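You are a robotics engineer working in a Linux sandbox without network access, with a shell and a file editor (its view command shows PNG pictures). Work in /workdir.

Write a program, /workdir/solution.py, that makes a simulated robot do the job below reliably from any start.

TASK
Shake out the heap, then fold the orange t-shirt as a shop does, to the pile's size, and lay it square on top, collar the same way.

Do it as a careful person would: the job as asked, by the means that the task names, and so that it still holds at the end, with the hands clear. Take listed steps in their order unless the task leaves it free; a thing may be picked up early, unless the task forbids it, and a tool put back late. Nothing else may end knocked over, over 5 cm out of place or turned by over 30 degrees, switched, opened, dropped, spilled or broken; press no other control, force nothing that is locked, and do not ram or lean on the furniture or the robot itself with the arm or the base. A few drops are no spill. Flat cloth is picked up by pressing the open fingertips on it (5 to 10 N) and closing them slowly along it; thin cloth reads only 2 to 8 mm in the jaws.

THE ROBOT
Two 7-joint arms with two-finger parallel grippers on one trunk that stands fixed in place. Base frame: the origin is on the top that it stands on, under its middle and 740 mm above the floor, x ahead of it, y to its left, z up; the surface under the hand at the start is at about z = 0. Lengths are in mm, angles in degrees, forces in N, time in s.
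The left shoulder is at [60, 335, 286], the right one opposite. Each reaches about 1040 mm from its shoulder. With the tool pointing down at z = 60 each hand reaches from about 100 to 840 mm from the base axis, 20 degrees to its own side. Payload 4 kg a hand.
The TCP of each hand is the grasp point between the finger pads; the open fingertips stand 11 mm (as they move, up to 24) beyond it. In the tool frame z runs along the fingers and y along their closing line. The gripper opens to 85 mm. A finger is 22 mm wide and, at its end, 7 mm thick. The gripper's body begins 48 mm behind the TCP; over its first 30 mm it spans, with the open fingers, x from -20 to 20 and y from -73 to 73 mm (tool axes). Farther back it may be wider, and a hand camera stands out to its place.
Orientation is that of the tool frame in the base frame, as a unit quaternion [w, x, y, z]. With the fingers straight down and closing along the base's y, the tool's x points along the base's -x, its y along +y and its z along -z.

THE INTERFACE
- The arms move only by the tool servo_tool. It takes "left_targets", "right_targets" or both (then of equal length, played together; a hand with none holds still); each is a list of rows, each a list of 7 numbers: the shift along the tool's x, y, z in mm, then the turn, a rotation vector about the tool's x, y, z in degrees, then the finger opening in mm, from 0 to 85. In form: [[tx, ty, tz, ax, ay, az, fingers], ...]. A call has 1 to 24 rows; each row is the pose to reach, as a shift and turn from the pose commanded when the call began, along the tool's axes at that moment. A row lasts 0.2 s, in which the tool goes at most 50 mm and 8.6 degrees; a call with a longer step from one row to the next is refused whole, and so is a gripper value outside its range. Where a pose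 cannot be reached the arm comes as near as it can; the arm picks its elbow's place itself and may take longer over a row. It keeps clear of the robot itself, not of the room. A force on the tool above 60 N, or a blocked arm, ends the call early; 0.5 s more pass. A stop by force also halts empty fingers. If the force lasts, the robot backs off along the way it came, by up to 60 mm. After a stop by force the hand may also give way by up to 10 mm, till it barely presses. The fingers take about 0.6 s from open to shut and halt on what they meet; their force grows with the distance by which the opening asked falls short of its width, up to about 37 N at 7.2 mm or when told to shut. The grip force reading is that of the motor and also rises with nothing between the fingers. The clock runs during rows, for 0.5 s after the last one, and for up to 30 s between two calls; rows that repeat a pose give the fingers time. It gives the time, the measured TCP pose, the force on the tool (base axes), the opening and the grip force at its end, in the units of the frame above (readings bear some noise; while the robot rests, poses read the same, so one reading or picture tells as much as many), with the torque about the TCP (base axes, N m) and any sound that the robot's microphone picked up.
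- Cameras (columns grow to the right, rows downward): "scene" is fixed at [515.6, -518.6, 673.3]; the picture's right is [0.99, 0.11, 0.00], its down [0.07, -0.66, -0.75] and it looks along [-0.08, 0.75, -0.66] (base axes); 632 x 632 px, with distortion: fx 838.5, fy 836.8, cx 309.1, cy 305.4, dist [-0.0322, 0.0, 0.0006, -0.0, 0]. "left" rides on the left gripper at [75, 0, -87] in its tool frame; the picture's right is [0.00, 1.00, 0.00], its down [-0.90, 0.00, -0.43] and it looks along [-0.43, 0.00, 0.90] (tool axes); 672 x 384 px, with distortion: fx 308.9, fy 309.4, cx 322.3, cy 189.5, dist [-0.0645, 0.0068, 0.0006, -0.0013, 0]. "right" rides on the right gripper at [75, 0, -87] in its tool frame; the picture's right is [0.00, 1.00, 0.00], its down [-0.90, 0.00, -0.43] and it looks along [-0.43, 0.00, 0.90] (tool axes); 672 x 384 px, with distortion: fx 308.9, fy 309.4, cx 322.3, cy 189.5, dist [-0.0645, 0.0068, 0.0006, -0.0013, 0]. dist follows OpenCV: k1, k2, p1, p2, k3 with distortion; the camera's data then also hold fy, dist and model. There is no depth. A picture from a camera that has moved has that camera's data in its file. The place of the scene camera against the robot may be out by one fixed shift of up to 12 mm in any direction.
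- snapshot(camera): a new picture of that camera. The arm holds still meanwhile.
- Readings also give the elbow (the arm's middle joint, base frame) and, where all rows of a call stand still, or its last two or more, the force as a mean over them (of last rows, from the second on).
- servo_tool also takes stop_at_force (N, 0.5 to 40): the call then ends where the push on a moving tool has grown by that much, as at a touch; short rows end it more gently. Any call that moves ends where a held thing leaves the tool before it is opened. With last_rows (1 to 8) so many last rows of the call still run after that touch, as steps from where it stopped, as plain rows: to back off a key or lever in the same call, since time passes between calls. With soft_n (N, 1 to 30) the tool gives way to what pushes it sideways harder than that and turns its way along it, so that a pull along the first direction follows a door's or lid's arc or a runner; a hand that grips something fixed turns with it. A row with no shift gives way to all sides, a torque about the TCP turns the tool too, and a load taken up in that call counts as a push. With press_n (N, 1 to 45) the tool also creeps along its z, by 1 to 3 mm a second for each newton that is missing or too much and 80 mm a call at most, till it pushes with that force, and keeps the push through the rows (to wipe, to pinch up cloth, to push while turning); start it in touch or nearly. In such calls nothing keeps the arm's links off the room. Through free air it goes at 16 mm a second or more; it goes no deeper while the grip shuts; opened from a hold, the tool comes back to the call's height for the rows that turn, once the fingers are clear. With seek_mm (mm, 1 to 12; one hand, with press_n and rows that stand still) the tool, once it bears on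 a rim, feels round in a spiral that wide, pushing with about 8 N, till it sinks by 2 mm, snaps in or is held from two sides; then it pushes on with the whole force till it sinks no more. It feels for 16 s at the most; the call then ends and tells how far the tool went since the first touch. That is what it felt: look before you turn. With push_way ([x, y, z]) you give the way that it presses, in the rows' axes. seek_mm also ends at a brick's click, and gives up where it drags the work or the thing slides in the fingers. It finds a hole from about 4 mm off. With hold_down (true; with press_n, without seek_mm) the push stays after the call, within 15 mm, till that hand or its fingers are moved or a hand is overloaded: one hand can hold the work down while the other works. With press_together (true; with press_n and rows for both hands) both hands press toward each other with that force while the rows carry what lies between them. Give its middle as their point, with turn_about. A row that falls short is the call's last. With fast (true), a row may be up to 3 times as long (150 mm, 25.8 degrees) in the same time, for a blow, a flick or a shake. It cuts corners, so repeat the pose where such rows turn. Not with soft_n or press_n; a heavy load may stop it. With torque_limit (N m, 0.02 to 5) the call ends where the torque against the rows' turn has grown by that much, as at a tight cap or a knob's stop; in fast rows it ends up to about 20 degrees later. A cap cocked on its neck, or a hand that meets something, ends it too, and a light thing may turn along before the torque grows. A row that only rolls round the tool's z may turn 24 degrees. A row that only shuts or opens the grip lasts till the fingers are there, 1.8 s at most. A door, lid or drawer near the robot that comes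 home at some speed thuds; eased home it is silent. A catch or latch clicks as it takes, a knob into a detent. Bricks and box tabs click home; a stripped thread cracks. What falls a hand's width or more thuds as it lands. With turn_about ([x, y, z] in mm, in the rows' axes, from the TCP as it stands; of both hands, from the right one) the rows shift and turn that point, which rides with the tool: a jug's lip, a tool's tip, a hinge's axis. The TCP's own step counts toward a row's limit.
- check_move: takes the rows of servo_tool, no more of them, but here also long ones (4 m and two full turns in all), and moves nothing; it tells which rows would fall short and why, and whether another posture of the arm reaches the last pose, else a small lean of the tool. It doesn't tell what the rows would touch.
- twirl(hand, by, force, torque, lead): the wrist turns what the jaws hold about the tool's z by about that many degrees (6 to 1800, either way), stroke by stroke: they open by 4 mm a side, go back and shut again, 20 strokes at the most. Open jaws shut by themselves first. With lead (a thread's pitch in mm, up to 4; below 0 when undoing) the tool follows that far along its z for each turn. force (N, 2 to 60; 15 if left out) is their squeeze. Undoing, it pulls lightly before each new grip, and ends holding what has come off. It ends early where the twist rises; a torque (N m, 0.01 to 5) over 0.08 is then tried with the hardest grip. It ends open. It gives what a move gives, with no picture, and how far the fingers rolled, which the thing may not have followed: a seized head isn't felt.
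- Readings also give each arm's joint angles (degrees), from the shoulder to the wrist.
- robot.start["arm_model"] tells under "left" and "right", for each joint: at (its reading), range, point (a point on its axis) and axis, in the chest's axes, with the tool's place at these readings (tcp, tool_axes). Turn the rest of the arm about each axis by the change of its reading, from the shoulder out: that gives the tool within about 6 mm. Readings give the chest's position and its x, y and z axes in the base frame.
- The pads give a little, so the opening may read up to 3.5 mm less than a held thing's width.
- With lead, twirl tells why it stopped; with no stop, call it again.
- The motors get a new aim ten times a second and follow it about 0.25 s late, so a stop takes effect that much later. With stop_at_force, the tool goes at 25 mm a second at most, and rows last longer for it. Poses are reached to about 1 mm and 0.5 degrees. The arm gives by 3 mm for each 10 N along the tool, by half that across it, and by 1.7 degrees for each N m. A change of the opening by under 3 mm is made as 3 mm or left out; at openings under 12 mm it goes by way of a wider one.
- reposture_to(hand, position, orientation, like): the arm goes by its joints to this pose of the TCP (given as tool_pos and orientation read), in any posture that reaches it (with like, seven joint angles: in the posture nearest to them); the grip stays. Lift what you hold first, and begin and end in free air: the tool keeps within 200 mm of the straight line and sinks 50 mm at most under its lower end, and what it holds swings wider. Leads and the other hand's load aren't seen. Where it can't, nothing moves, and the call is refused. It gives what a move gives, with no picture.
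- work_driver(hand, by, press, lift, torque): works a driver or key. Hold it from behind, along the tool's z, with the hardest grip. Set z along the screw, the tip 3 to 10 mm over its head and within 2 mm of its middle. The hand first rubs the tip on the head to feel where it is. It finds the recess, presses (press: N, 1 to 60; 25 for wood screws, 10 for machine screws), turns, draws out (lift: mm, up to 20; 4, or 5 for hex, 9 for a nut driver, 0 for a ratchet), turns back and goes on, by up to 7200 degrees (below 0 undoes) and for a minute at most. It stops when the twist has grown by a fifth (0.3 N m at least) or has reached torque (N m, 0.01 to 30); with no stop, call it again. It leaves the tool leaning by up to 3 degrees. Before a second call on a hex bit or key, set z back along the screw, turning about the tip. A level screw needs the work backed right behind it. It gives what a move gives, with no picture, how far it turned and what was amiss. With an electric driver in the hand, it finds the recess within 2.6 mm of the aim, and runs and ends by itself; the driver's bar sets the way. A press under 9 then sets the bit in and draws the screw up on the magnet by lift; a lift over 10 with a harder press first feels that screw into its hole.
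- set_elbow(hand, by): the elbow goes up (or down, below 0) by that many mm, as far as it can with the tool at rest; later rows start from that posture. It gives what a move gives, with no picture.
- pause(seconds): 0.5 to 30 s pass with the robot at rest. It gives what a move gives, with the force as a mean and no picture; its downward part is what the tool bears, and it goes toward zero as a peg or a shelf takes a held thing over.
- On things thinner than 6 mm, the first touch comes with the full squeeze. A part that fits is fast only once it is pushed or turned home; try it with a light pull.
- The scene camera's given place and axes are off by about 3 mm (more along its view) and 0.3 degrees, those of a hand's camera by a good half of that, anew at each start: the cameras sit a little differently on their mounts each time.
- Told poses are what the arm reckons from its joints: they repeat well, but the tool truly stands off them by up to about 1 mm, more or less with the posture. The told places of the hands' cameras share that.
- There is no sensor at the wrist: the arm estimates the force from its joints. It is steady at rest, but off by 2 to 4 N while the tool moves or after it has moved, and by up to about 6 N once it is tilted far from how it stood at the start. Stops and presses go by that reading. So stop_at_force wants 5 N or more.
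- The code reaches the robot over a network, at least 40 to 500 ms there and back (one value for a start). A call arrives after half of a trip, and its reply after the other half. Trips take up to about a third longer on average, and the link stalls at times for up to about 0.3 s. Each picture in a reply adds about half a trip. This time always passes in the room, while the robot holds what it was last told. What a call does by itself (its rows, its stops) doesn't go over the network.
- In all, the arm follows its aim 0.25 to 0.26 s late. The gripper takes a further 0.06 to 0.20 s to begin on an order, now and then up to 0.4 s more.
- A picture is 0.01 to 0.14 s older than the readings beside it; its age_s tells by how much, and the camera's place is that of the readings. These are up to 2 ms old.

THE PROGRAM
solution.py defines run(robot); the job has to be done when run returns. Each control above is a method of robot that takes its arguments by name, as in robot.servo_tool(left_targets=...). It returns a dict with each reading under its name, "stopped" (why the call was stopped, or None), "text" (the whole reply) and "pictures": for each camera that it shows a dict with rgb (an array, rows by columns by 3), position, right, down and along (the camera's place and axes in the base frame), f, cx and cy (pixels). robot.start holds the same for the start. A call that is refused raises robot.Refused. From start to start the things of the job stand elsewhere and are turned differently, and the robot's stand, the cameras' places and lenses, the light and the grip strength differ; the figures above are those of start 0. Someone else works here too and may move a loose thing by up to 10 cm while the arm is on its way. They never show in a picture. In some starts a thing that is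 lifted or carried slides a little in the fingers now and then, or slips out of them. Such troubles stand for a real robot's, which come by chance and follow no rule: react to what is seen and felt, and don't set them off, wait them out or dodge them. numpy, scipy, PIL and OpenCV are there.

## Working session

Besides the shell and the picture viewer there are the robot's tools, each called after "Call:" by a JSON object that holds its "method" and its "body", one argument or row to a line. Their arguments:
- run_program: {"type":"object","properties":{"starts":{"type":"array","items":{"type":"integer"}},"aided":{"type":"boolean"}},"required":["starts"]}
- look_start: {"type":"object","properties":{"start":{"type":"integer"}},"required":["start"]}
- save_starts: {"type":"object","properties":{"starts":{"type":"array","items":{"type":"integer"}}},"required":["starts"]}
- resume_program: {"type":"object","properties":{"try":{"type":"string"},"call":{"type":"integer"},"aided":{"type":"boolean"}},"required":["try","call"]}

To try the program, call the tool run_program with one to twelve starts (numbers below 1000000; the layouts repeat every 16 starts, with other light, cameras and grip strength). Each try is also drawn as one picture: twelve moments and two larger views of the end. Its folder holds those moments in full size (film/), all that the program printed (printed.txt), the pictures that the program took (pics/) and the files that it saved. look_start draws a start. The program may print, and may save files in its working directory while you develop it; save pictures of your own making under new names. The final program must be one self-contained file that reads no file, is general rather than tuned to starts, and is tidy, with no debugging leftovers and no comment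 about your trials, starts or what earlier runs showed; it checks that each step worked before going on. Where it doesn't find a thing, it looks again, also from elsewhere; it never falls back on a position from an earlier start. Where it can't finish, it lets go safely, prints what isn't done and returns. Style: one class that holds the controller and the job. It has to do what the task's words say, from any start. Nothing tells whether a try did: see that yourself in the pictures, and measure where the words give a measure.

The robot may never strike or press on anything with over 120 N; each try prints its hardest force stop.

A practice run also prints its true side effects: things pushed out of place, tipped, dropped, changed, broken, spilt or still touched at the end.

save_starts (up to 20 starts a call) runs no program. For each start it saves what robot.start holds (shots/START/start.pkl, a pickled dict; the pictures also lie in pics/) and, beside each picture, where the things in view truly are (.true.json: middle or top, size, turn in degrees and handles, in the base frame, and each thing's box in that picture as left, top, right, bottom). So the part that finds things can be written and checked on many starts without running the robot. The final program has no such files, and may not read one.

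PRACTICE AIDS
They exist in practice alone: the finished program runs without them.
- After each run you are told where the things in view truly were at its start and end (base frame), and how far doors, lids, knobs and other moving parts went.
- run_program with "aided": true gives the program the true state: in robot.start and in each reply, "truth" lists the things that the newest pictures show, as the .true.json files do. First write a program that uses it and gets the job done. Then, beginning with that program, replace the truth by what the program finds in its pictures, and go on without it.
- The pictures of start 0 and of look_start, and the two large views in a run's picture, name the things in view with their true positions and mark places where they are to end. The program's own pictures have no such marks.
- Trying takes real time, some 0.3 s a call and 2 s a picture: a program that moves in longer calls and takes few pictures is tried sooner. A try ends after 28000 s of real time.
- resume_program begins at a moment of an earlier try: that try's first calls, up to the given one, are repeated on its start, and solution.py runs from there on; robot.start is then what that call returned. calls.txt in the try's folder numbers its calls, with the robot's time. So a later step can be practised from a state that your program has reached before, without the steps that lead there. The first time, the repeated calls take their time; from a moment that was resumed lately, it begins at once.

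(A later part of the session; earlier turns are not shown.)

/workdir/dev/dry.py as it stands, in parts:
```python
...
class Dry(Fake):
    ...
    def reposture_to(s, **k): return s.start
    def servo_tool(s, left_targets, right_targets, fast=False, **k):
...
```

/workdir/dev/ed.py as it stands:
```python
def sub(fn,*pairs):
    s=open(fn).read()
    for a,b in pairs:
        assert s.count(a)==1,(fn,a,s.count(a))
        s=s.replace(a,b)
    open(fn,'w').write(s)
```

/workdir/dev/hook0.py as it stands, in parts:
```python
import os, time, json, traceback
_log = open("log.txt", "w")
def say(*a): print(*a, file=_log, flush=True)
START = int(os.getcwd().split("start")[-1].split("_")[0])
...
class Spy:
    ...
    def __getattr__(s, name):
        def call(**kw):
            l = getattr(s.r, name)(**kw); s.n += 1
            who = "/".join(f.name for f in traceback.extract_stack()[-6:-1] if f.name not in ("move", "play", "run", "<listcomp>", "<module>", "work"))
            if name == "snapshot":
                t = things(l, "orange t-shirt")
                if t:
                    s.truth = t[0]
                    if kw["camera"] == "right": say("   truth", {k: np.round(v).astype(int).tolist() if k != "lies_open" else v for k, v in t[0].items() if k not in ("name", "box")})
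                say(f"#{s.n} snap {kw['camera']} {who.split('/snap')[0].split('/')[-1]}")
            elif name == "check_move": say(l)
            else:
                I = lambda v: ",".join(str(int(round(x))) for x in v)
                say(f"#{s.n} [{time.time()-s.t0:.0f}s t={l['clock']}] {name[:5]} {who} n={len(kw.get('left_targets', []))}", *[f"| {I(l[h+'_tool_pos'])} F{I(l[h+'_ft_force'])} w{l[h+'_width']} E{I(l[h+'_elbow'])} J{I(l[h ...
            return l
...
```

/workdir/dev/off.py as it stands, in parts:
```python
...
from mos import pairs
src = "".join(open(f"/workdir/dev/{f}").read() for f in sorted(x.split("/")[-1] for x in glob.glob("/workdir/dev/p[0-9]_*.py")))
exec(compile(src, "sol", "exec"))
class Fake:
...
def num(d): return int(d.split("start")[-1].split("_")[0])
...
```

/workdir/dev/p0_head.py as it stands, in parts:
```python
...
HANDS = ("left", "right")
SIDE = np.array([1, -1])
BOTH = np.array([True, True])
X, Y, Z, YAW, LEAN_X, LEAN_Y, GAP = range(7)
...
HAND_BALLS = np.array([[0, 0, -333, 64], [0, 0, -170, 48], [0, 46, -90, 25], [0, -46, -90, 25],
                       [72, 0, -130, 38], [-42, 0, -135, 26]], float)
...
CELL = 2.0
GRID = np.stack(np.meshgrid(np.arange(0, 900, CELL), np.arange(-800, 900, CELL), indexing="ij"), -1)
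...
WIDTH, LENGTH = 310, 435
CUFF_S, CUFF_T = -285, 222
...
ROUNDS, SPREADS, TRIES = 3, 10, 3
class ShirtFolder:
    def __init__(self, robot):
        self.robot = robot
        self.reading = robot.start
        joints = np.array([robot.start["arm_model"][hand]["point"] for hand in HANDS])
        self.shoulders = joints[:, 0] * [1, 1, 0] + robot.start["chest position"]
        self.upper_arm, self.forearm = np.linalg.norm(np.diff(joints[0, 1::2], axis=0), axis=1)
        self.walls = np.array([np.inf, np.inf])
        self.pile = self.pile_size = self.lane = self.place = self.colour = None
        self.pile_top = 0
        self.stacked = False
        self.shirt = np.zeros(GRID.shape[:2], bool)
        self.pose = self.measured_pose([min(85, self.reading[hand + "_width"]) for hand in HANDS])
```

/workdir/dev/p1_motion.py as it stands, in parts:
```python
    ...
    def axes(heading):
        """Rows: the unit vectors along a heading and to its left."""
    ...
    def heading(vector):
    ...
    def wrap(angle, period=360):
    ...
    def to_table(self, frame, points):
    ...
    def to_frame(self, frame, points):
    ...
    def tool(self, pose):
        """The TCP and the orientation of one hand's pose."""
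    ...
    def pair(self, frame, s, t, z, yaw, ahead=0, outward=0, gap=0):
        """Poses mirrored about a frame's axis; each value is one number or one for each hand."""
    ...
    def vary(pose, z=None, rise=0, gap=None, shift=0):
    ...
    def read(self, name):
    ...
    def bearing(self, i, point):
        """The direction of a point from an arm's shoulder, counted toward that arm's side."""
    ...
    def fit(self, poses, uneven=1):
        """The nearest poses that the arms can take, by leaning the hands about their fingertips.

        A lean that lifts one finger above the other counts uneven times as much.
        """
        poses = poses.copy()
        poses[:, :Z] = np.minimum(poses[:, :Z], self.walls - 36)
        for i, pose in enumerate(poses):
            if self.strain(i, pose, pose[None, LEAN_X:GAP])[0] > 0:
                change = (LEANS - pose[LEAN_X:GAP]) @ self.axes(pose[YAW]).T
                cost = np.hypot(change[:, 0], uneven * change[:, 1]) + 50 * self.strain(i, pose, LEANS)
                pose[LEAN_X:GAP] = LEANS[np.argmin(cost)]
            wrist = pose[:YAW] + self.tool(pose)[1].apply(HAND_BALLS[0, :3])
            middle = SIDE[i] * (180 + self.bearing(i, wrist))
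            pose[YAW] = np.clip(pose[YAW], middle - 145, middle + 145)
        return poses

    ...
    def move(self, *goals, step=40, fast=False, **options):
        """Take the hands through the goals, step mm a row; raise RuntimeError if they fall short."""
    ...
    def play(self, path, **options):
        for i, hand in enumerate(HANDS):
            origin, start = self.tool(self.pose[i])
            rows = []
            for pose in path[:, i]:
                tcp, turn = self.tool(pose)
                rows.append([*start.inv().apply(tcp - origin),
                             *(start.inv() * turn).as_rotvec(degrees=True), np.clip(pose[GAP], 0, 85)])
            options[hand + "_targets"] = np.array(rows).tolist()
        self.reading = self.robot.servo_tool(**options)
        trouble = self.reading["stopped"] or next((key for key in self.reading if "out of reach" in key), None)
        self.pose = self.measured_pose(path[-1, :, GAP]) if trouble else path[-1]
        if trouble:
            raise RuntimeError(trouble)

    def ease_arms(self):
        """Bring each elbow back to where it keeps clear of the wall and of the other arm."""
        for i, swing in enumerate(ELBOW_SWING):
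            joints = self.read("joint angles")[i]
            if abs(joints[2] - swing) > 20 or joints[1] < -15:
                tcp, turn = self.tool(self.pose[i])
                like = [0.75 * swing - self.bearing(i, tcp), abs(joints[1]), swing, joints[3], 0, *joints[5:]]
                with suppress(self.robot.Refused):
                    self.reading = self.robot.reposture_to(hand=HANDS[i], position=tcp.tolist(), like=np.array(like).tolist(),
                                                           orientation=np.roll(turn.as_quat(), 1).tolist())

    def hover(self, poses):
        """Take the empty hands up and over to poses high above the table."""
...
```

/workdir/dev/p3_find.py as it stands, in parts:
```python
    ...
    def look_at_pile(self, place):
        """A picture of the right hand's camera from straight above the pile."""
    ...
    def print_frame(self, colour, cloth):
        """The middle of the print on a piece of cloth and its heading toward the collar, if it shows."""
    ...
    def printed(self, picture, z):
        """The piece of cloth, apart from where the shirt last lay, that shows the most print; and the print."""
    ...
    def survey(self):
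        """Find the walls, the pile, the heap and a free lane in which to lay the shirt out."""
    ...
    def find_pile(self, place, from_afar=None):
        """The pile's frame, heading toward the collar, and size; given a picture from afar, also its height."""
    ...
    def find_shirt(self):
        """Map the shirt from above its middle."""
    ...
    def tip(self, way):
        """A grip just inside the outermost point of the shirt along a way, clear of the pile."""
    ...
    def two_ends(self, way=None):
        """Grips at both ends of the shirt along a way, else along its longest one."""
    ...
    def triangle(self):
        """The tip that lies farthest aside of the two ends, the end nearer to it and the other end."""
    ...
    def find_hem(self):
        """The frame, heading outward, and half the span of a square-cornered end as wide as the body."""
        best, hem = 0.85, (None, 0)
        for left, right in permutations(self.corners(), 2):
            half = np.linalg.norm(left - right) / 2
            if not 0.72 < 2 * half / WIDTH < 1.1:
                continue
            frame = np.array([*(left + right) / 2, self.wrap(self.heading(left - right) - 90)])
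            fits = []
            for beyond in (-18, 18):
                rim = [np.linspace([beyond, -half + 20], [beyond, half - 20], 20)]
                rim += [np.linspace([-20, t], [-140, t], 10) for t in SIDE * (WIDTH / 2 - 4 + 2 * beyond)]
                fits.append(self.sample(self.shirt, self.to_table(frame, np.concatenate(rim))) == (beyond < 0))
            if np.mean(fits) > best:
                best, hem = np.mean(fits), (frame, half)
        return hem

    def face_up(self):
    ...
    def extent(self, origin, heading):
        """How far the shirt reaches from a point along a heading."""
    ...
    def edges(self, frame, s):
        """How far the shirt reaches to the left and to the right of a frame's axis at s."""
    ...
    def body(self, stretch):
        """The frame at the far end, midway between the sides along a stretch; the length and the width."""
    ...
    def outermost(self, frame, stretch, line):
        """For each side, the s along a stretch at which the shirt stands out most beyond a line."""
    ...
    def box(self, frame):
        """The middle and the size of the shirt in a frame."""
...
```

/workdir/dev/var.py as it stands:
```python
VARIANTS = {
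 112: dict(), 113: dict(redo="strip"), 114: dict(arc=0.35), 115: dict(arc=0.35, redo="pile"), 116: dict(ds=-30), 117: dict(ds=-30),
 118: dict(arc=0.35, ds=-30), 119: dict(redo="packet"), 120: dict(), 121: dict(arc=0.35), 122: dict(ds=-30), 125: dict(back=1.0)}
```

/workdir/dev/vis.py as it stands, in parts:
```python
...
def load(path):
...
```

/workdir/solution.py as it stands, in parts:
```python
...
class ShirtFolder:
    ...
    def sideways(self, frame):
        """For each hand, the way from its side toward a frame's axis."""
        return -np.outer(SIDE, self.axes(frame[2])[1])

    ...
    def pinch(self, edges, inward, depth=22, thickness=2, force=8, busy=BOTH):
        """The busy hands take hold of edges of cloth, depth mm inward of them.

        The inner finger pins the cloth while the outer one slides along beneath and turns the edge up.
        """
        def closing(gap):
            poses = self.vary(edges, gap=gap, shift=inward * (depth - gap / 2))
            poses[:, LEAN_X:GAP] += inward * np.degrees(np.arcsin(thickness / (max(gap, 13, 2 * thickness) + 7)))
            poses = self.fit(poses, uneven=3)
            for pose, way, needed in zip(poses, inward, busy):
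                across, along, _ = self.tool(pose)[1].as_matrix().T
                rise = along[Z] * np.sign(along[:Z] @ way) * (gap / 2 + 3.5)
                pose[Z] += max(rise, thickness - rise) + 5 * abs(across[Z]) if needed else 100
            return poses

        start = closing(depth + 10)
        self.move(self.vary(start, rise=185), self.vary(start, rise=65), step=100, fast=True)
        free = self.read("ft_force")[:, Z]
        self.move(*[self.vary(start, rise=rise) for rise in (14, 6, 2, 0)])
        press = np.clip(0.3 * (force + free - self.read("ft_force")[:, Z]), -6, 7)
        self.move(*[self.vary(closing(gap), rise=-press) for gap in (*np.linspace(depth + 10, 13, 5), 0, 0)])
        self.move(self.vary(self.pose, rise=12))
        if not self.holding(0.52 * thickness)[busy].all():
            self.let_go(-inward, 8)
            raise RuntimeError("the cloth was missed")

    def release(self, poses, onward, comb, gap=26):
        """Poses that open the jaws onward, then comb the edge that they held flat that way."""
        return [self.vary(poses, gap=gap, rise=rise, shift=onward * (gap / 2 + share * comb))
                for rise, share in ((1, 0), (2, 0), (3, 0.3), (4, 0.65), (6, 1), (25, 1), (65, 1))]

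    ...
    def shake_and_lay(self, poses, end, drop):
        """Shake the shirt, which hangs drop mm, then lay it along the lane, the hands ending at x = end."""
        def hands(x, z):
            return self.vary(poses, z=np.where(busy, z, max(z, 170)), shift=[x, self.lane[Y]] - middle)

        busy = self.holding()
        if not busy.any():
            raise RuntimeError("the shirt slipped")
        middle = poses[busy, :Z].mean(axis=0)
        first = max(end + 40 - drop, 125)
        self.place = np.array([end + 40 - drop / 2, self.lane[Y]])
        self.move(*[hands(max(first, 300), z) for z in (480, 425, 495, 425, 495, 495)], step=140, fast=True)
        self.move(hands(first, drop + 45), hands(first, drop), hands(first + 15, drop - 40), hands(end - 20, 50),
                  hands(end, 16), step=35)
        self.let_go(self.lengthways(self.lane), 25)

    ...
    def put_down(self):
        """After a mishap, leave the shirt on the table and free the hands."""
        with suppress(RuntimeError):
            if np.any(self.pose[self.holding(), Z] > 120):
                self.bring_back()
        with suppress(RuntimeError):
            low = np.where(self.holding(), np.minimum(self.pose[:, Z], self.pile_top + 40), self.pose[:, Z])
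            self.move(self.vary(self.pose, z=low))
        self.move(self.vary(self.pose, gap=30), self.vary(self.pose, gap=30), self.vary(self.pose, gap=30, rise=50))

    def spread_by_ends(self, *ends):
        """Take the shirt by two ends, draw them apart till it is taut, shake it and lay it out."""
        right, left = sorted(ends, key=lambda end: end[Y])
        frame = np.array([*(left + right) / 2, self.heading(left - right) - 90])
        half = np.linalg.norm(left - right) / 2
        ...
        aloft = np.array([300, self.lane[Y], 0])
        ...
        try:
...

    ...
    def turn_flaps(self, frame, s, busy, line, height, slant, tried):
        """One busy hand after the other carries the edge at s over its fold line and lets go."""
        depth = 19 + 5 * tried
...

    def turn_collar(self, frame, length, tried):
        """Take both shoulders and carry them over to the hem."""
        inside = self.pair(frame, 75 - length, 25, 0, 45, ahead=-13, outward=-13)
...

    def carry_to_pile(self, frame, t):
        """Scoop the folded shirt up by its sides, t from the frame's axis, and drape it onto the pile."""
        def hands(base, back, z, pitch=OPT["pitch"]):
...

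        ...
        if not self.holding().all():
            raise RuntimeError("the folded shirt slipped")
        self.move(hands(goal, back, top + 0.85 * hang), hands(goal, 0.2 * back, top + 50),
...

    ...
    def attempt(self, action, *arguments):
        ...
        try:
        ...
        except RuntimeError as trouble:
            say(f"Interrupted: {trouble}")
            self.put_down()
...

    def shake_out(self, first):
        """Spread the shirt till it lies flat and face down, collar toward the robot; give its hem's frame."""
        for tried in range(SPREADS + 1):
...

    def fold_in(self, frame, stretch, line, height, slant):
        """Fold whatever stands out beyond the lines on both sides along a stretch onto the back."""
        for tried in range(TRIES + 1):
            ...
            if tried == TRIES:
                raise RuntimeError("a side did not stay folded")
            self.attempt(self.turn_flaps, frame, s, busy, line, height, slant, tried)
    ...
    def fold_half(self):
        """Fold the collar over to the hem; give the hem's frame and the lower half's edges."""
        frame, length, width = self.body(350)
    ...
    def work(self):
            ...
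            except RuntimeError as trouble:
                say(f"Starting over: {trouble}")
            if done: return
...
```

View /tmp/v.png

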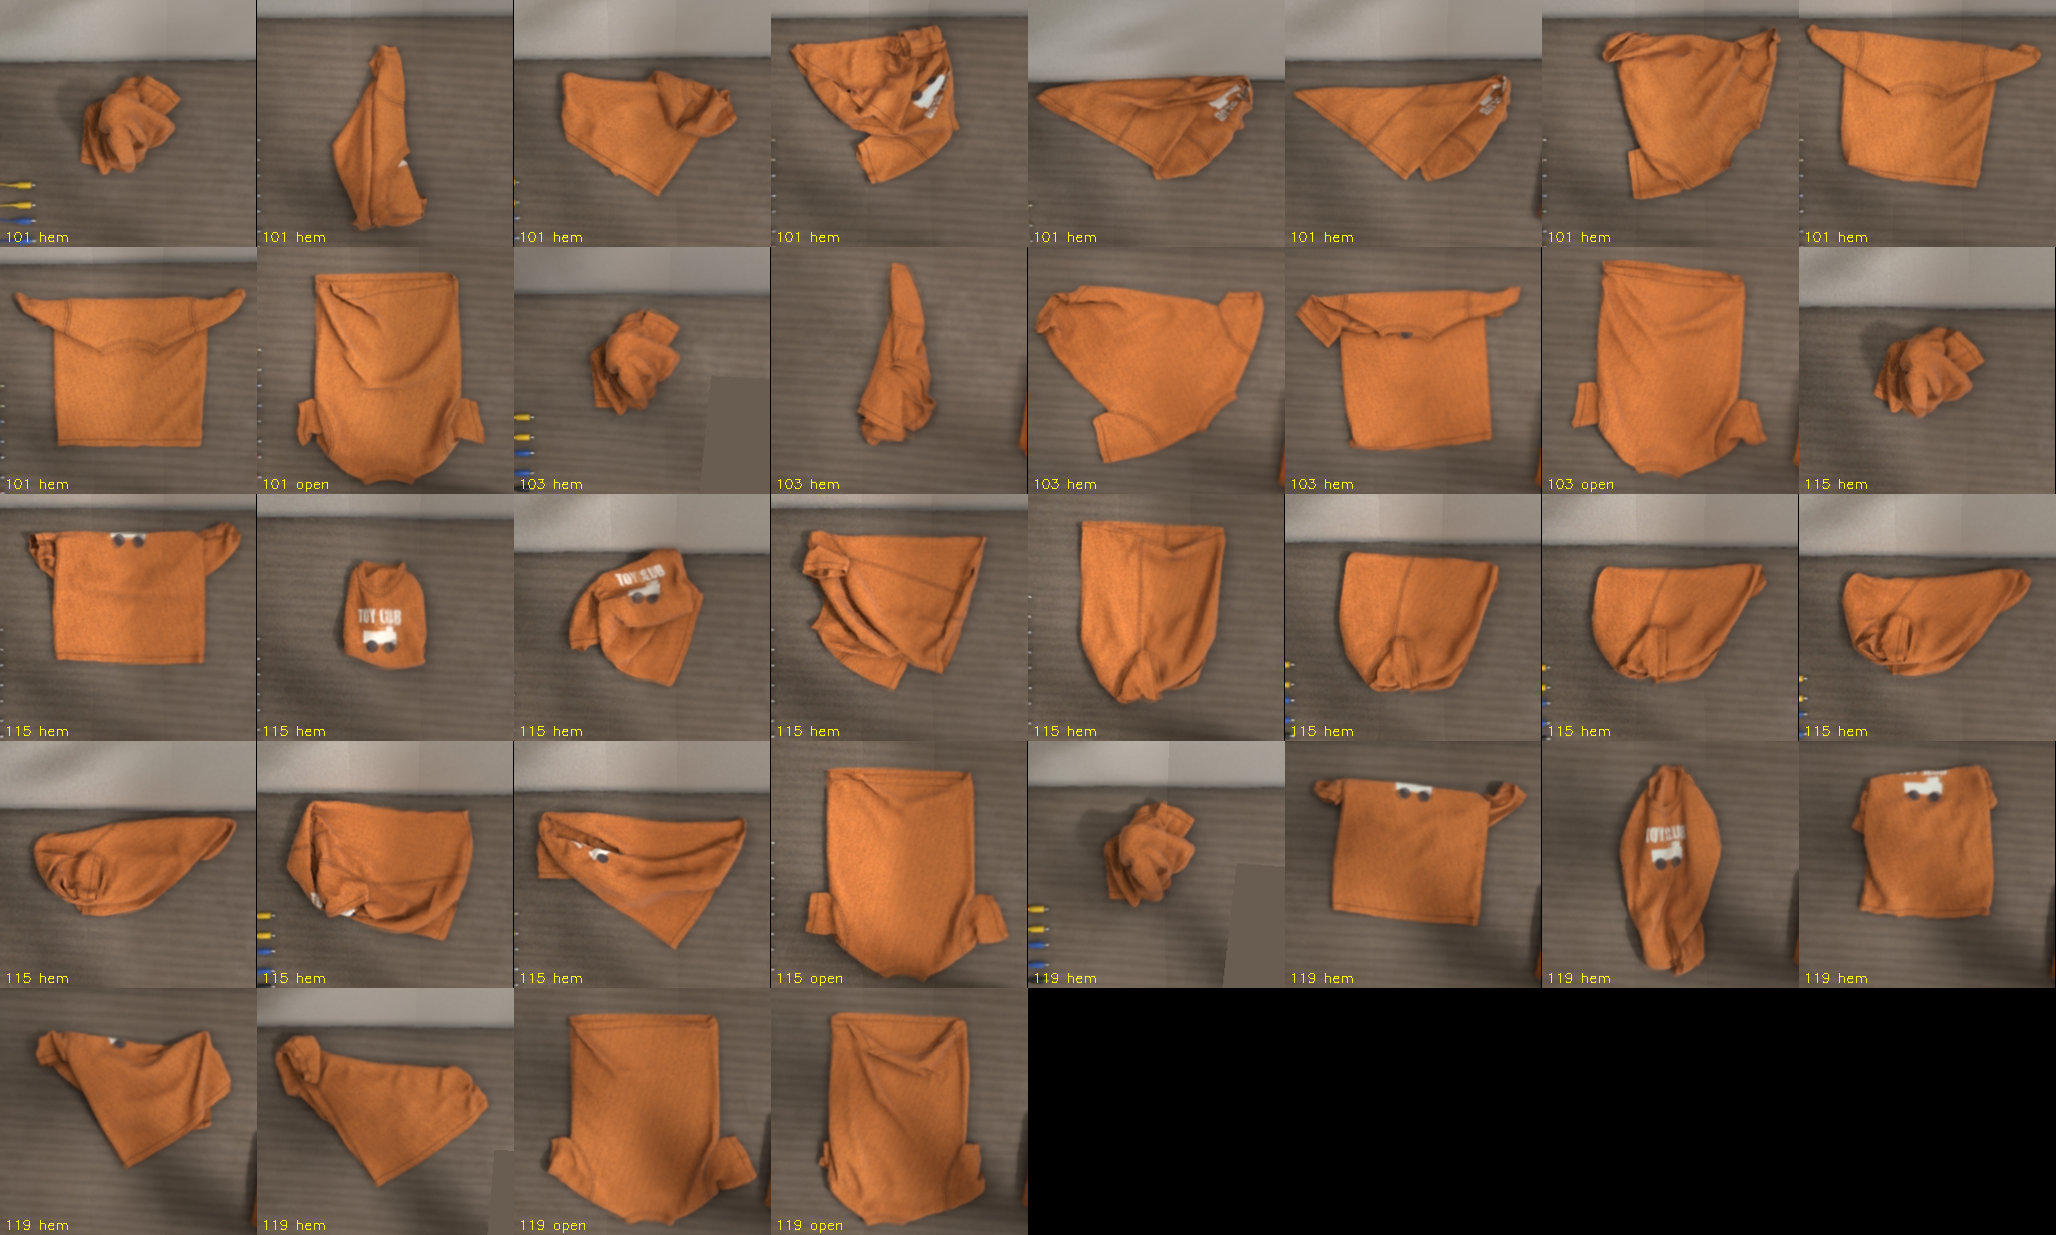

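```bash
cd /workdir/runs; for d in 016_start101 016_start103 017_start115 017_start119 017_start120; do echo $d; grep -h "^hem" $d/log.txt | sed -E 's/([0-9]+)\.[0-9]+/\1/g; s/array//; s/  +/ /g'; done; grep -h "^hem \[" 01[5-7]*/log.txt | sed -E 's/.*(True|False) ([0-9]+).*/\2/' | sort -n | awk '{printf "%d ", $1/1000}'
```

```text
016_start101
hem None 0 False 27900 (([648, -7. , -38]), 222, 143)
hem None 0 False 43636 (([615, -26, -12]), 370, 95)
hem [ 490. -120. -135] 114 False 60224 (([660, -47, -27]), 246, 288)
hem [650. 67. 9] 153 False 66608 (([632, 172. , 66]), 334, 245)
hem None 0 False 56792 (([665, 213, 78]), 406, 115)
hem None 0 False 56400 (([640, 153, 68]), 339, 137)
hem None 0 False 88324 (([658, -54, 2]), 337, 308)
hem [367. 31. 167] 138 False 98396 (([670, 7, -5]), 320, 319)
hem [313. -9. 179] 145 False 104068 (([622, -12, -0]), 313, 320)
016_start103
hem None 0 False 27676 (([698. , 238, -28]), 223, 143)
hem None 0 False 35192 (([608, 168, -2]), 367, 76)
hem None 0 False 115876 (([644, 294, 42]), 357, 411)
hem [ 326. 176. -177] 148 False 108040 (([630, 346, 62. ]), 411, 305)
017_start115
hem None 0 False 28104 (([ 637, -103, -37]), 200, 151)
hem [373. -15. 178] 149 False 93824 (([644, -18, -2]), 278, 319)
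hem None 0 True 32776 (([591, -5, 3]), 215, 164)
hem [457. 28. 158] 111 True 53284 (([679, -86, -32]), 260, 233)
hem [ 488. -145. -107] 147 False 90188 (([635, -1, -2]), 321, 320)
hem [585. -2. -1] 146 False 96884 (([589, -6, -3]), 378, 290)
hem [654. -23. -5] 155 False 77432 (([670, -23, -13]), 301, 298)
hem [650. -28. 0] 162 False 66540 (([ 639. , -170, -65]), 339, 195)
hem None 0 False 59996 (([ 649, -190, -64]), 360, 137)
hem None 0 False 57488 (([ 656, -229, -69]), 389, 129)
hem [667. 13. -3] 161 False 84788 (([666, 21, -2]), 273, 367)
hem None 0 True 76592 (([598, 202, 76]), 369, 165)
017_start119
hem None 0 False 27900 (([698. , 239, -29]), 224, 145)
hem [365. 210. 172] 151 False 91556 (([652, 191, -2]), 298, 313)
hem None 0 True 65940 (([632, 184, -2]), 418, 193)
hem [375. 201. 177.] 133 False 77476 (([664, 199, 2]), 305, 269)
hem [ 437. 88. -143] 133 False 68112 (([622, 358, 60]), 378, 121)
hem [ 494. 87. -144] 141 False 73468 (([680, 400, 60]), 424, 132)
017_start120
hem None 0 False 28484 (([562, 190. , -31]), 227, 145)
hem [ 226. 198. -179] 156 False 101564 (([521, 218. , 5. ]), 308, 320)
hem [511. 221. 2] 149 False 126964 (([509, 208, -1]), 403, 308)
hem [ 236. 195. -176] 149 False 105276 (([536, 199, -4]), 313, 320)
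53 60 66 66 68 73 77 77 84 88 90 90 91 91 91 92 93 93 93 93 94 94 96 97 98 99 100 101 101 101 104 104 104 104 104 105 108 126 
```

```bash
cd /workdir/dev; mkdir -p old/017; cp p?_*.py hook*.py var.py rep.py old/017/
python - <<'EOF'
from ed import sub
sub("p1_motion.py",
("""            wrist = pose[:YAW] + self.tool(pose)[1].apply(HAND_BALLS[0, :3])
            middle = SIDE[i] * (180 + self.bearing(i, wrist))
""","""            barrel = pose[:YAW] + self.tool(pose)[1].apply(HAND_BALLS[1, :3])
            middle = SIDE[i] * (180 + self.bearing(i, barrel))
"""),
("""        self.reading = self.robot.servo_tool(**options)
""","""        try:
            self.reading = self.robot.servo_tool(**options)
        except self.robot.Refused as refusal:
            raise RuntimeError(str(refusal)) from refusal
"""),
("""                with suppress(self.robot.Refused):
                    self.reading = self.robot.reposture_to(hand=HANDS[i], position=tcp.tolist(), like=np.array(like).tolist(),
                                                           orientation=np.roll(turn.as_quat(), 1).tolist())
""","""                with suppress(self.robot.Refused):
                    self.reading = self.robot.reposture_to(
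                        hand=HANDS[i], position=tcp.tolist(), orientation=np.roll(turn.as_quat(), 1).tolist(),
                        like=np.array(like).tolist())
"""))
EOF
cat > p4_hand.py <<'EOF'
    # ---- Handling cloth ----

    def sideways(self, frame):
        """For each hand, the way from its side toward a frame's axis."""
        return -np.outer(SIDE, self.axes(frame[2])[1])

    def lengthways(self, heading):
        return np.tile(self.axes(heading)[0], (2, 1))

    def holding(self, least=0.8):
        return (self.pose[:, GAP] == 0) & (self.read("width") > least)

    def pinch(self, edges, inward, depth=22, force=8, thickness=2, least=1, busy=BOTH):
        """The busy hands take hold of edges of cloth, depth mm inward of them; the jaws must then read least mm.

        The inner finger pins the cloth while the outer one slides along beneath and turns the edge up.
        """
        def closing(gap):
            poses = self.vary(edges, gap=gap, shift=inward * (depth - gap / 2))
            poses[:, LEAN_X:GAP] += inward * np.degrees(np.arcsin(thickness / (max(gap, 13, 2 * thickness) + 7)))
            poses = self.fit(poses, uneven=4)
            for pose, way, needed in zip(poses, inward, busy):
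                across, along, _ = self.tool(pose)[1].as_matrix().T
                rise = along[Z] * np.sign(along[:Z] @ way) * (gap / 2 + 3.5)
                pose[Z] += max(rise, thickness - rise) + 5 * abs(across[Z]) if needed else 100
            return poses

        start = closing(depth + 10)
        self.move(self.vary(start, rise=185), self.vary(start, rise=65), step=100, fast=True)
        free = self.read("ft_force")[:, Z]
        self.move(*[self.vary(start, rise=rise) for rise in (14, 6, 2, 0)])
        press = np.clip(0.3 * (force + free - self.read("ft_force")[:, Z]), -6, 7)
        self.move(*[self.vary(closing(gap), rise=-press) for gap in (*np.linspace(depth + 10, 13, 5), 0, 0)])
        self.move(self.vary(self.pose, rise=12))
        if not self.holding(least)[busy].all():
            self.let_go(-inward, 12)
            raise RuntimeError("the cloth was missed")

    def release(self, poses, onward, comb, gap=26):
        """Poses that open the jaws onward, then comb the edge that they held flat that way."""
        return [self.vary(poses, gap=gap, rise=rise, shift=onward * (gap / 2 + share * comb))
                for rise, share in ((1, 0), (2, 0), (3, 0.3), (4, 0.65), (6, 1), (25, 1), (65, 1))]

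    def let_go(self, onward, comb):
        self.move(*self.release(self.pose, onward, comb))

    def shake_and_lay(self, poses, end=None, drop=LENGTH - 10):
        """Shake the shirt, which hangs drop mm, then lay it along the lane, the hands ending at x = end."""
        def hands(x, z):
            carrying = self.vary(poses, z=z, shift=[x, self.lane[Y]] - poses[busy, :Z].mean(axis=0))
            return np.where(busy[:, None], carrying, self.pair(self.lane, -150, 250, 300, 90))

        busy = self.holding()
        if not busy.any():
            raise RuntimeError("the shirt slipped")
        end = end or self.lane[X] - 24
        first = max(end + 40 - drop, 125)
        self.place = np.array([end + 40 - drop / 2, self.lane[Y]])
        self.move(self.vary(self.pose, z=np.maximum(self.pose[:, Z], 250)), hands(300, 470))
        self.move(*[hands(300, z) for z in (480, 425, 495, 425, 495, 495)], step=140, fast=True)
        self.move(hands(first, drop + 45), hands(first, drop), hands(first + 15, drop - 40), hands(end - 20, 50),
                  hands(end, 16), step=35)
        held = self.holding()
        self.let_go(self.lengthways(0), 25)
        self.stage = self.stage + 1 if held.all() else 0

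    def put_down(self):
        """After a mishap, leave the shirt on the table and free the hands."""
        with suppress(RuntimeError):
            if np.any(self.pose[self.holding(), Z] > 120):
                self.stacked = False
                self.shake_and_lay(self.pose)
        with suppress(RuntimeError):
            low = np.where(self.holding(), np.minimum(self.pose[:, Z], self.pile_top + 40), self.pose[:, Z])
            self.move(self.vary(self.pose, z=low))
        with suppress(RuntimeError):
            self.move(*[self.vary(self.pose, gap=30, rise=rise) for rise in (0, 0, 50)])

    def spread_by_ends(self, *ends):
        """Take the shirt by two ends, draw them apart till it is taut, shake it and lay it out."""
        right, left = sorted(ends, key=lambda end: end[Y])
        frame = np.array([*(left + right) / 2, self.heading(left - right) - 90])
        half = np.linalg.norm(left - right) / 2
        self.pinch(self.pair(frame, 0, half + 6, 0, 0, outward=min(0, (half - 110) / 2)), self.sideways(frame))
        aloft = np.array([300, self.lane[Y], 0])
        half = max(half - 16, 85)
        self.move(self.vary(self.pose, z=160), self.pair(aloft, 0, half, 440, 0))
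        half = max(half, CUFF_T - 10)
        try:
            self.move(self.pair(aloft, 0, half, 440, 0), step=4, stop_at_force=6)
        except RuntimeError:
            half = np.ptp(self.pose[:, Y]) / 2 - 10
        self.shake_and_lay(self.pair(aloft, 0, half, 440, 0), min(self.walls[X] - 80, 620), 370)

    def spread_by_hem(self, hem, half):
        """Take the shirt by the corners of its hem, shake it and lay it out, face down if the arms allow."""
        facing = self.wrap(hem[2] + 180 * self.face_up())
        frame = np.array([*hem[:2], facing if abs(facing) < 115 else self.wrap(facing, 180)])
        self.pinch(self.pair(frame, 0, half - 16, 0, 90), -self.lengthways(hem[2]))
        lifted = self.pair(np.array([380, self.lane[Y], 0]), 0, half - 18, 250, 90)
        self.move(lifted)
        self.shake_and_lay(lifted)

    def spread_by_tip(self, tip, heading, floor=0):
        """Lift the shirt with one hand by a tip that points along a heading, so that it falls open."""
        busy = (SIDE > 0) == (tip[Y] > self.lane[Y])
        yaw = (SIDE * heading + 45) % 180 + 45
        hands = self.pair(np.array([*tip, 0]), ~busy * (380 - tip[X]), ~busy * 280, floor, np.where(busy, yaw, 90))
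        self.pinch(hands, -self.lengthways(heading), busy=busy)
        self.shake_and_lay(hands)

    def spread(self):
        """Shake the shirt by the points that bring it nearer to lying open, face down, hem away.

        While no hem shows, three stages follow each other: by both ends, by the tip that hung lowest
        and the end across from it, and by the lowest tip alone.
        """
        hem, half = self.find_hem()
        apex, near, far = self.triangle()
        if hem is not None and abs(hem[2]) > 60:
            self.spread_by_hem(hem, half)
        elif hem is not None and self.shirt.sum() * CELL ** 2 > 0.8 * WIDTH * LENGTH:
            self.spread_by_ends(*((apex, near) if self.face_up() else self.two_ends(self.axes(hem[2])[1])))
        elif self.stage < 2:
            self.spread_by_ends((near, apex)[self.stage], far)
        else:
            self.spread_by_tip(apex, self.heading(apex - self.place))

    def turn_flaps(self, frame, s, busy, line, height, slant, tried):
        """One busy hand after the other carries the edge at s over its fold line and lets go."""
        depth = 19 + 5 * tried
        t = np.where(busy, self.edges(frame, s), CUFF_T)
        self.pinch(self.pair(frame, s, t, 0, 180), self.sideways(frame), depth, 8 + 2 * tried, busy=busy)
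        slack = np.clip(CUFF_T - 12 - t, 0, 14) * (s < CUFF_S + 60)
        t = t + slack - depth
        if slack.any():
            self.move(self.pair(frame, s, t, np.where(busy, 12, 110), 180), step=10)
        for i in np.flatnonzero(busy):
            arc = [self.pair(frame, s + slant * share, line + (t - line) * np.cos(np.pi * share),
                             8 + (height - 8) * share + 0.75 * (t - line) * np.sin(np.pi * share), 180)
                   for share in np.linspace(0, 1, 4 + int((t[i] - line) / 20))[1:]]
            arc += self.release(arc[-1], self.sideways(frame), 15)
            arc.append(self.pair(frame, s, 190, 110, 180, gap=26))
            self.move(*[np.where(np.c_[SIDE] == SIDE[i], poses, self.pose) for poses in arc], step=44)

    def turn_collar(self, frame, length, tried):
        """Take both shoulders and carry them over to the hem."""
        inside = self.pair(frame, 75 - length, 25, 0, 45, ahead=-13, outward=-13)
        headings = frame[2] + 135 * SIDE
        outward = self.axes(headings)[0].T
        reach = np.array([[self.extent(pose[:Z], heading)] for pose, heading in zip(inside, headings)])
        self.pinch(self.vary(inside, shift=outward * reach), -outward, 25 + 4 * tried, 9 + 2 * tried, 4, 1.4)
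        s, t = self.to_frame(frame, self.pose[:, :Z]).T
        crease = (min(40, self.walls[X] - 15 - frame[X]) - length) / 2
        self.move(*[self.pair(frame, crease - (crease - s) * np.cos(np.pi * share), SIDE * t,
                              3 + 28 * share + 0.5 * (crease - s) * np.sin(np.pi * share),
                              45 + 90 * share, -14, -min(28, 14 + 36 * share))
                    for share in np.linspace(0, 1, 15)[1:]], step=46)
        self.place = self.to_table(frame, [-100, 0])
        self.let_go(self.axes(frame[2] + 45 * SIDE)[0].T, 18)

    def carry_to_pile(self, frame, t):
        """Scoop the folded shirt up by its sides, t from the frame's axis, and drape it onto the pile."""
        def hands(base, back, z, pitch=20):
            return self.pair(base, s - back, t, z, 180, pitch, -24)

        middle, size = self.box(frame)
        hang = size[0] - 90
        s = middle[0] - size[0] / 2 + hang
        depth = np.clip(np.max(self.edges(frame, s) - t), 25, 70)
        self.pinch(self.pair(frame, s, t + depth, 0, 180), self.sideways(frame), depth, 10, 9, 4.7)
        goal = np.array([*self.to_table(self.pile, [6, 0] - middle), self.pile[2]])
        top, back = self.pile_top, 0.83 * hang
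        self.move(hands(frame, 25, 70), hands(frame, hang / 2, top + hang + 27), step=30)
        self.move(hands(goal, 80, top + hang + 27), hands(goal, back, top + hang + 12), step=35)
        if not self.holding().all():
            raise RuntimeError("the folded shirt slipped")
        self.stacked = True
        self.move(hands(goal, back, top + back), hands(goal, 0.2 * back, top + 50), hands(goal, 0, top + 24),
                  hands(goal, 0, top + 20, 0), step=25)
        self.let_go(-self.sideways(goal), 15)

EOF
cat > p5_job.py <<'EOF'
    # ---- The job ----

    def attempt(self, action, *arguments):
        """Do one piece of handling; if it is cut short, put the shirt down. The caller looks at the outcome."""
        try:
            action(*arguments)
        except RuntimeError:
            self.put_down()

    def shake_out(self):
        """Spread the shirt till it lies flat and face down, collar toward the robot; give its hem's frame."""
        self.find_shirt()
        for tried in range(SPREADS):
            self.attempt(self.spread)
            self.find_shirt()
            frame, length, width = self.body(200)
            least = max(0.952 - 0.008 * tried, 0.92)
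            if length > least * LENGTH and least < width / WIDTH < 1.1 and abs(frame[2]) < 20 and not self.face_up():
                return frame
        raise RuntimeError("it did not come to lie open")

    def fold_in(self, frame, stretch, line, height, slant):
        """Fold whatever stands out beyond the lines on both sides along a stretch onto the back."""
        for tried in range(TRIES + 1):
            s = self.outermost(frame, stretch, line)
            busy = self.edges(frame, s) > self.pile_size[1] / 2 + 22
            if not busy.any():
                return
            if tried < TRIES:
                self.attempt(self.turn_flaps, frame, s, busy, line, height, slant, tried)
                self.find_shirt()
        raise RuntimeError("a side did not stay folded")

    def fold_sides(self, frame):
        """Fold the sides in, first near the hem, then by the cuffs; the bend takes up some of the width."""
        half = self.pile_size[1] / 2
        self.fold_in(frame, (-76, -64), half - 4, 10, 0)
        self.fold_in(frame, (-LENGTH, -150), half - 15, 16, -15)
        frame = self.body(350)[0]
        if not all(-40 < self.edges(frame, s).sum() - 2 * half < 28 for s in (-100, -200, -300)):
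            raise RuntimeError("its sides did not fold to the pile's width")

    def fold_half(self):
        """Fold the collar over to the hem; give the hem's frame and the lower half's edges."""
        for tried in range(TRIES):
            frame, length, _ = self.body(350)
            lower = self.edges(frame, -70)
            self.attempt(self.turn_collar, frame, length, tried)
            self.find_shirt()
            if self.face_up():
                return frame, lower
        raise RuntimeError("its collar did not come over to the hem")

    def stack(self, frame, lower):
        """Lay the folded shirt on the pile, looking at both just before."""
        for tried in range(TRIES):
            self.find_pile(self.pile[:2])
            self.find_shirt()
            middle, size = self.box(frame)
            mark = self.print_frame(self.colour, self.shirt)
            if mark is None or np.abs(size - self.pile_size).max() > 40:
                raise RuntimeError("it did not fold to the pile's size")
            self.attempt(self.carry_to_pile, frame, np.maximum(lower - 30 - 6 * tried, 45))
            if self.stacked:
                return self.check_stack(self.to_frame(frame, mark[:2]) - middle)
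        raise RuntimeError("it could not be carried")

    def check_stack(self, due):
        """Make sure that the shirt keeps within the pile's edges, its print upright and where it is due."""
        cloth, mark = self.printed(self.look_at_pile(self.pile[:2]), self.pile_top + 15)
        if mark is None or abs(self.wrap(mark[2] - self.pile[2])) > 25:
            raise RuntimeError("its collar does not point the pile's way")
        beyond = np.abs(self.to_frame(self.pile, GRID[cloth])) - self.pile_size / 2
        if beyond.max() > 25 or np.abs(self.to_frame(self.pile, mark[:2]) - due).max() > 25:
            raise RuntimeError("it does not lie square on the pile")

    def work(self):
        """Do the job; where a step cannot be mended, shake the shirt out anew."""
        for _ in range(ROUNDS):
            undone = "shaken out, folded or stacked"
            try:
                if self.lane is None:
                    self.survey()
                if self.stacked:
                    collar = self.to_table(self.pile, [self.pile_size[0] / 2 - 18, 0])
                    self.attempt(self.spread_by_tip, collar, self.pile[2], self.pile_top + 3)
                frame = self.shake_out()
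                undone = "folded or stacked"
                self.fold_sides(frame)
                frame, lower = self.fold_half()
                undone = "neatly stacked"
                return self.stack(frame, lower)
            except (RuntimeError, ValueError) as trouble:
                report = f"The shirt is not {undone}: {trouble}."
                self.put_down()
        print(report)


def run(robot):
    ShirtFolder(robot).work()
EOF
python - <<'EOF'
from ed import sub
sub("p0_head.py",("        self.pile_top = 0\n","        self.pile_top = self.stage = 0\n"))
sub("p3_find.py",("if not 0.72 < 2 * half / WIDTH < 1.1:","if not 0.85 < 2 * half / WIDTH < 1.1:"))
EOF
tail -c 200 p3_find.py | cat -A | tail -3
```

```text
        points = self.to_frame(frame, GRID[self.shirt])$
        return (points.min(axis=0) + points.max(axis=0)) / 2, np.ptp(points, axis=0)$
$
```

```bash
cd /workdir/dev; python - <<'EOF'
from ed import sub
sub("p4_hand.py",("* (s < CUFF_S + 60)\n","* (s < CUFF_S + 60) * (t > line + 60)\n"))
EOF
cat > hook1.py <<'EOF'
for _old, _new in VARIANTS.get(START, []):
    assert SRC.count(_old) == 1, _old
    SRC = SRC.replace(_old, _new)
exec(compile(SRC, "sol", "exec"))
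class Dev(ShirtFolder):
    def survey(s):
        super().survey(); say("survey", s.walls, s.pile, s.pile_size, s.pile_top, s.lane)
    def spread(s):
        say("hem", *s.find_hem(), s.face_up(), s.shirt.sum() * 4, s.stage); super().spread()
    def spread_by_tip(s, *a):
        say("tip", a); super().spread_by_tip(*a)
    def fold_sides(s, frame):
        say("open", *s.body(200))
        try: super().fold_sides(frame)
        finally:
            frame, length, width = s.body(350)
            say("strip", frame, length, width, [s.edges(frame, -x).round().tolist() for x in (20, 100, 200, 300, 360)])
    def outermost(s, frame, *a):
        r = super().outermost(frame, *a); say("flap", r, s.edges(frame, r)); return r
    def box(s, frame):
        middle, size = super().box(frame)
        if sys._getframe(1).f_code.co_name == "stack": say("packet", np.array([*s.to_table(frame, middle), frame[2]]), size, middle, s.print_frame(s.colour, s.shirt))
        return middle, size
    def printed(s, picture, z):
        cloth, mark = super().printed(picture, z); g = sys._getframe(1)
        if g.f_code.co_name == "check_stack" and mark is not None:
            say("final", np.max(np.abs(s.to_frame(s.pile, GRID[cloth])) - s.pile_size / 2), s.to_frame(s.pile, mark[:2]) - g.f_locals["due"], s.wrap(mark[2] - s.pile[2]))
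        return cloth, mark
    def check_stack(s, due):
        super().check_stack(due); say("DONE")
    def put_down(s):
        e = sys.exc_info()[1]
        say("Interrupted:" if sys._getframe(1).f_code.co_name == "attempt" else "Starting over:", e)
        if isinstance(e, ValueError): say(traceback.format_exc()[-700:])
        super().put_down()
def run(robot):
    say(VARIANTS.get(START))
    np.set_printoptions(precision=1, suppress=True, legacy="1.25")
    try: Dev(Spy(robot)).work()
    except Exception: say(traceback.format_exc()[-900:])
EOF
sed -i 's/^import os, time/import os, sys, time/' hook0.py
cat > mk.sh <<'EOF'
#!/bin/bash
# mk.sh: dev build;  mk.sh final: the plain program
cd /workdir/dev
if [ "$1" = final ]; then cat p[0-9]_*.py > ../solution.py
else ( echo "SRC = r'''"; cat p[0-9]_*.py; echo "'''"; cat hook0.py var.py ${1:-hook1.py} ) > ../solution.py; fi
python3 - <<'PY'
import ast,glob
ast.parse(open('/workdir/solution.py').read())
src="".join(open(f).read() for f in sorted(glob.glob("p[0-9]_*.py"))); ast.parse(src)
exec(open("var.py").read())
for k,v in VARIANTS.items():
    s=src
    for a,b in v: assert s.count(a)==1,(k,a,s.count(a)); s=s.replace(a,b)
    ast.parse(s)
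print("lines",src.count("\n"),"longest",max(map(len,src.split("\n"))))
PY
EOF
cat > var.py <<'EOF'
D82 = ("size[0] - 90", "size[0] - 80")
P12 = ("pitch=20", "pitch=10")
VARIANTS = {129: [D82], 131: [D82], 133: [D82], 135: [D82], 137: [D82], 139: [D82]}
EOF
bash mk.sh; cat dry.py
```

```text
lines 770 longest 117
from off import *
import off, time
np.set_printoptions(precision=1, suppress=True, legacy="1.25")
off.say = print
exec(open("/workdir/dev/hook1.py").read().split("def run")[0]); off.OPT = OPT
run = sys.argv[1] if len(sys.argv) > 1 else "015_start80"
for a in sys.argv[2:]: k, v = a.split("="); OPT[k] = v if v.isalpha() else eval(v)
class Dry(Fake):
    def __init__(s):
        Fake.__init__(s, num(run)); s.t = 0
        P = [x for x in sorted(glob.glob(f"/workdir/runs/{run}/pics/*.png")) if "/000_" not in x and "scene" not in x]
        if run < "016": P[-2] = P[2]
        s.pics = P + P[3:] * 3
    def snapshot(s, camera): return {"pictures": {camera: load(s.pics.pop(0))}} if camera != "scene" else None
    def reposture_to(s, **k): return s.start
    def servo_tool(s, left_targets, right_targets, fast=False, **k):
        for rows in (left_targets, right_targets):
            r = np.vstack([np.zeros(7), rows]); R = Rotation.from_rotvec(r[:, 3:6], degrees=True)
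            assert np.linalg.norm(np.diff(r[:, :3], axis=0), axis=1).max() <= 50 * (3 if fast else 1)
            assert np.degrees((R[:-1].inv() * R[1:]).magnitude()).max() <= 8.6 * (3 if fast else 1)
        s.t += 0.2 * len(rows) + 0.7
        return dict(s.start, left_width=max(7, left_targets[-1][6]), right_width=max(7, right_targets[-1][6]))
d = Dry(); f = ShirtFolder(d); t = time.time()
f.work(); print("sim", d.t, "cpu", time.time() - t)
```

```bash
cd /workdir/dev; cat > dry.py <<'EOF'
from off import *
import time, traceback
np.set_printoptions(precision=1, suppress=True, legacy="1.25")
say = print; SRC = src; VARIANTS = {}; START = 0
exec(open("/workdir/dev/hook1.py").read().split("def run")[0])
rundir = sys.argv[1]
class Dry(Fake):
    def __init__(s):
        Fake.__init__(s, num(rundir)); s.t = 0
        P = [x for x in sorted(glob.glob(f"/workdir/runs/{rundir}/pics/*.png")) if "/000_" not in x and "scene" not in x]
        S = [l for l in open(f"/workdir/runs/{rundir}/log.txt") if " snap " in l]
        P = [p for p, l in zip(P, S) if "turn_flaps" not in l]
        s.pics = P + P[3:] * 3
    def snapshot(s, camera): return {"pictures": {camera: load(s.pics.pop(0))}}
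    def reposture_to(s, **k): return s.start
    def servo_tool(s, left_targets, right_targets, fast=False, **k):
        for rows in (left_targets, right_targets):
            r = np.vstack([np.zeros(7), rows]); R = Rotation.from_rotvec(r[:, 3:6], degrees=True)
            assert np.linalg.norm(np.diff(r[:, :3], axis=0), axis=1).max() <= 50 * (3 if fast else 1)
            assert np.degrees((R[:-1].inv() * R[1:]).magnitude()).max() <= 8.6 * (3 if fast else 1)
        s.t += 0.2 * len(rows) + 0.7
        return dict(s.start, left_width=max(7, left_targets[-1][6]), right_width=max(7, right_targets[-1][6]))
d = Dry(); f = Dev(d); t = time.time()
f.work(); print("sim", d.t, "cpu", time.time() - t)
f.spread_by_tip(np.array([250., 100]), 170); f.spread_by_tip(np.array([450., -350]), 10, 45); print(f.pose)
EOF
python dry.py 017_start114
```

```text
survey [742. 536.] [ 345.  -320.8    9.2] [226.7 186. ] 42.94072872062604 [590.   41.2   0. ]
hem None 0 False 28032 0
hem [ 379.    50.  -178.1] 150.08331019803634 False 91260 1
open [589.4  39.   -0.7] 436.91645054903245 306.0959321242749
flap [-70.1 -70.6] [152.2 151.9]
flap [-69.  -70.9] [80.2 83.9]
flap [-296.3 -285.4] [191.5 214.4]
flap [-234.8 -220.9] [94.3 89.6]
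strip [591.1  40.2  -1.1] 436.1153015680154 176.12290570890272 [[79.0, 77.0], [86.0, 86.0], [92.0, 92.0], [88.0, 88.0], [81.0, 83.0]]
packet [495.   41.1  -1.1] [216.  190.2] [-96.1  -1. ] [467.   43.3   1.2]
final 9.831477590188882 [ 7.3 -1.3] -6.384112006754293
DONE
sim 133.0 cpu 5.488451957702637
tip (array([250., 100.]), 170)
tip (array([ 450., -350.]), 10, 45)
[[569.  181.2  81.   90.    0.    0.   26. ]
 [639.  -98.8  81.  -80.    0.    0.   26. ]]
```

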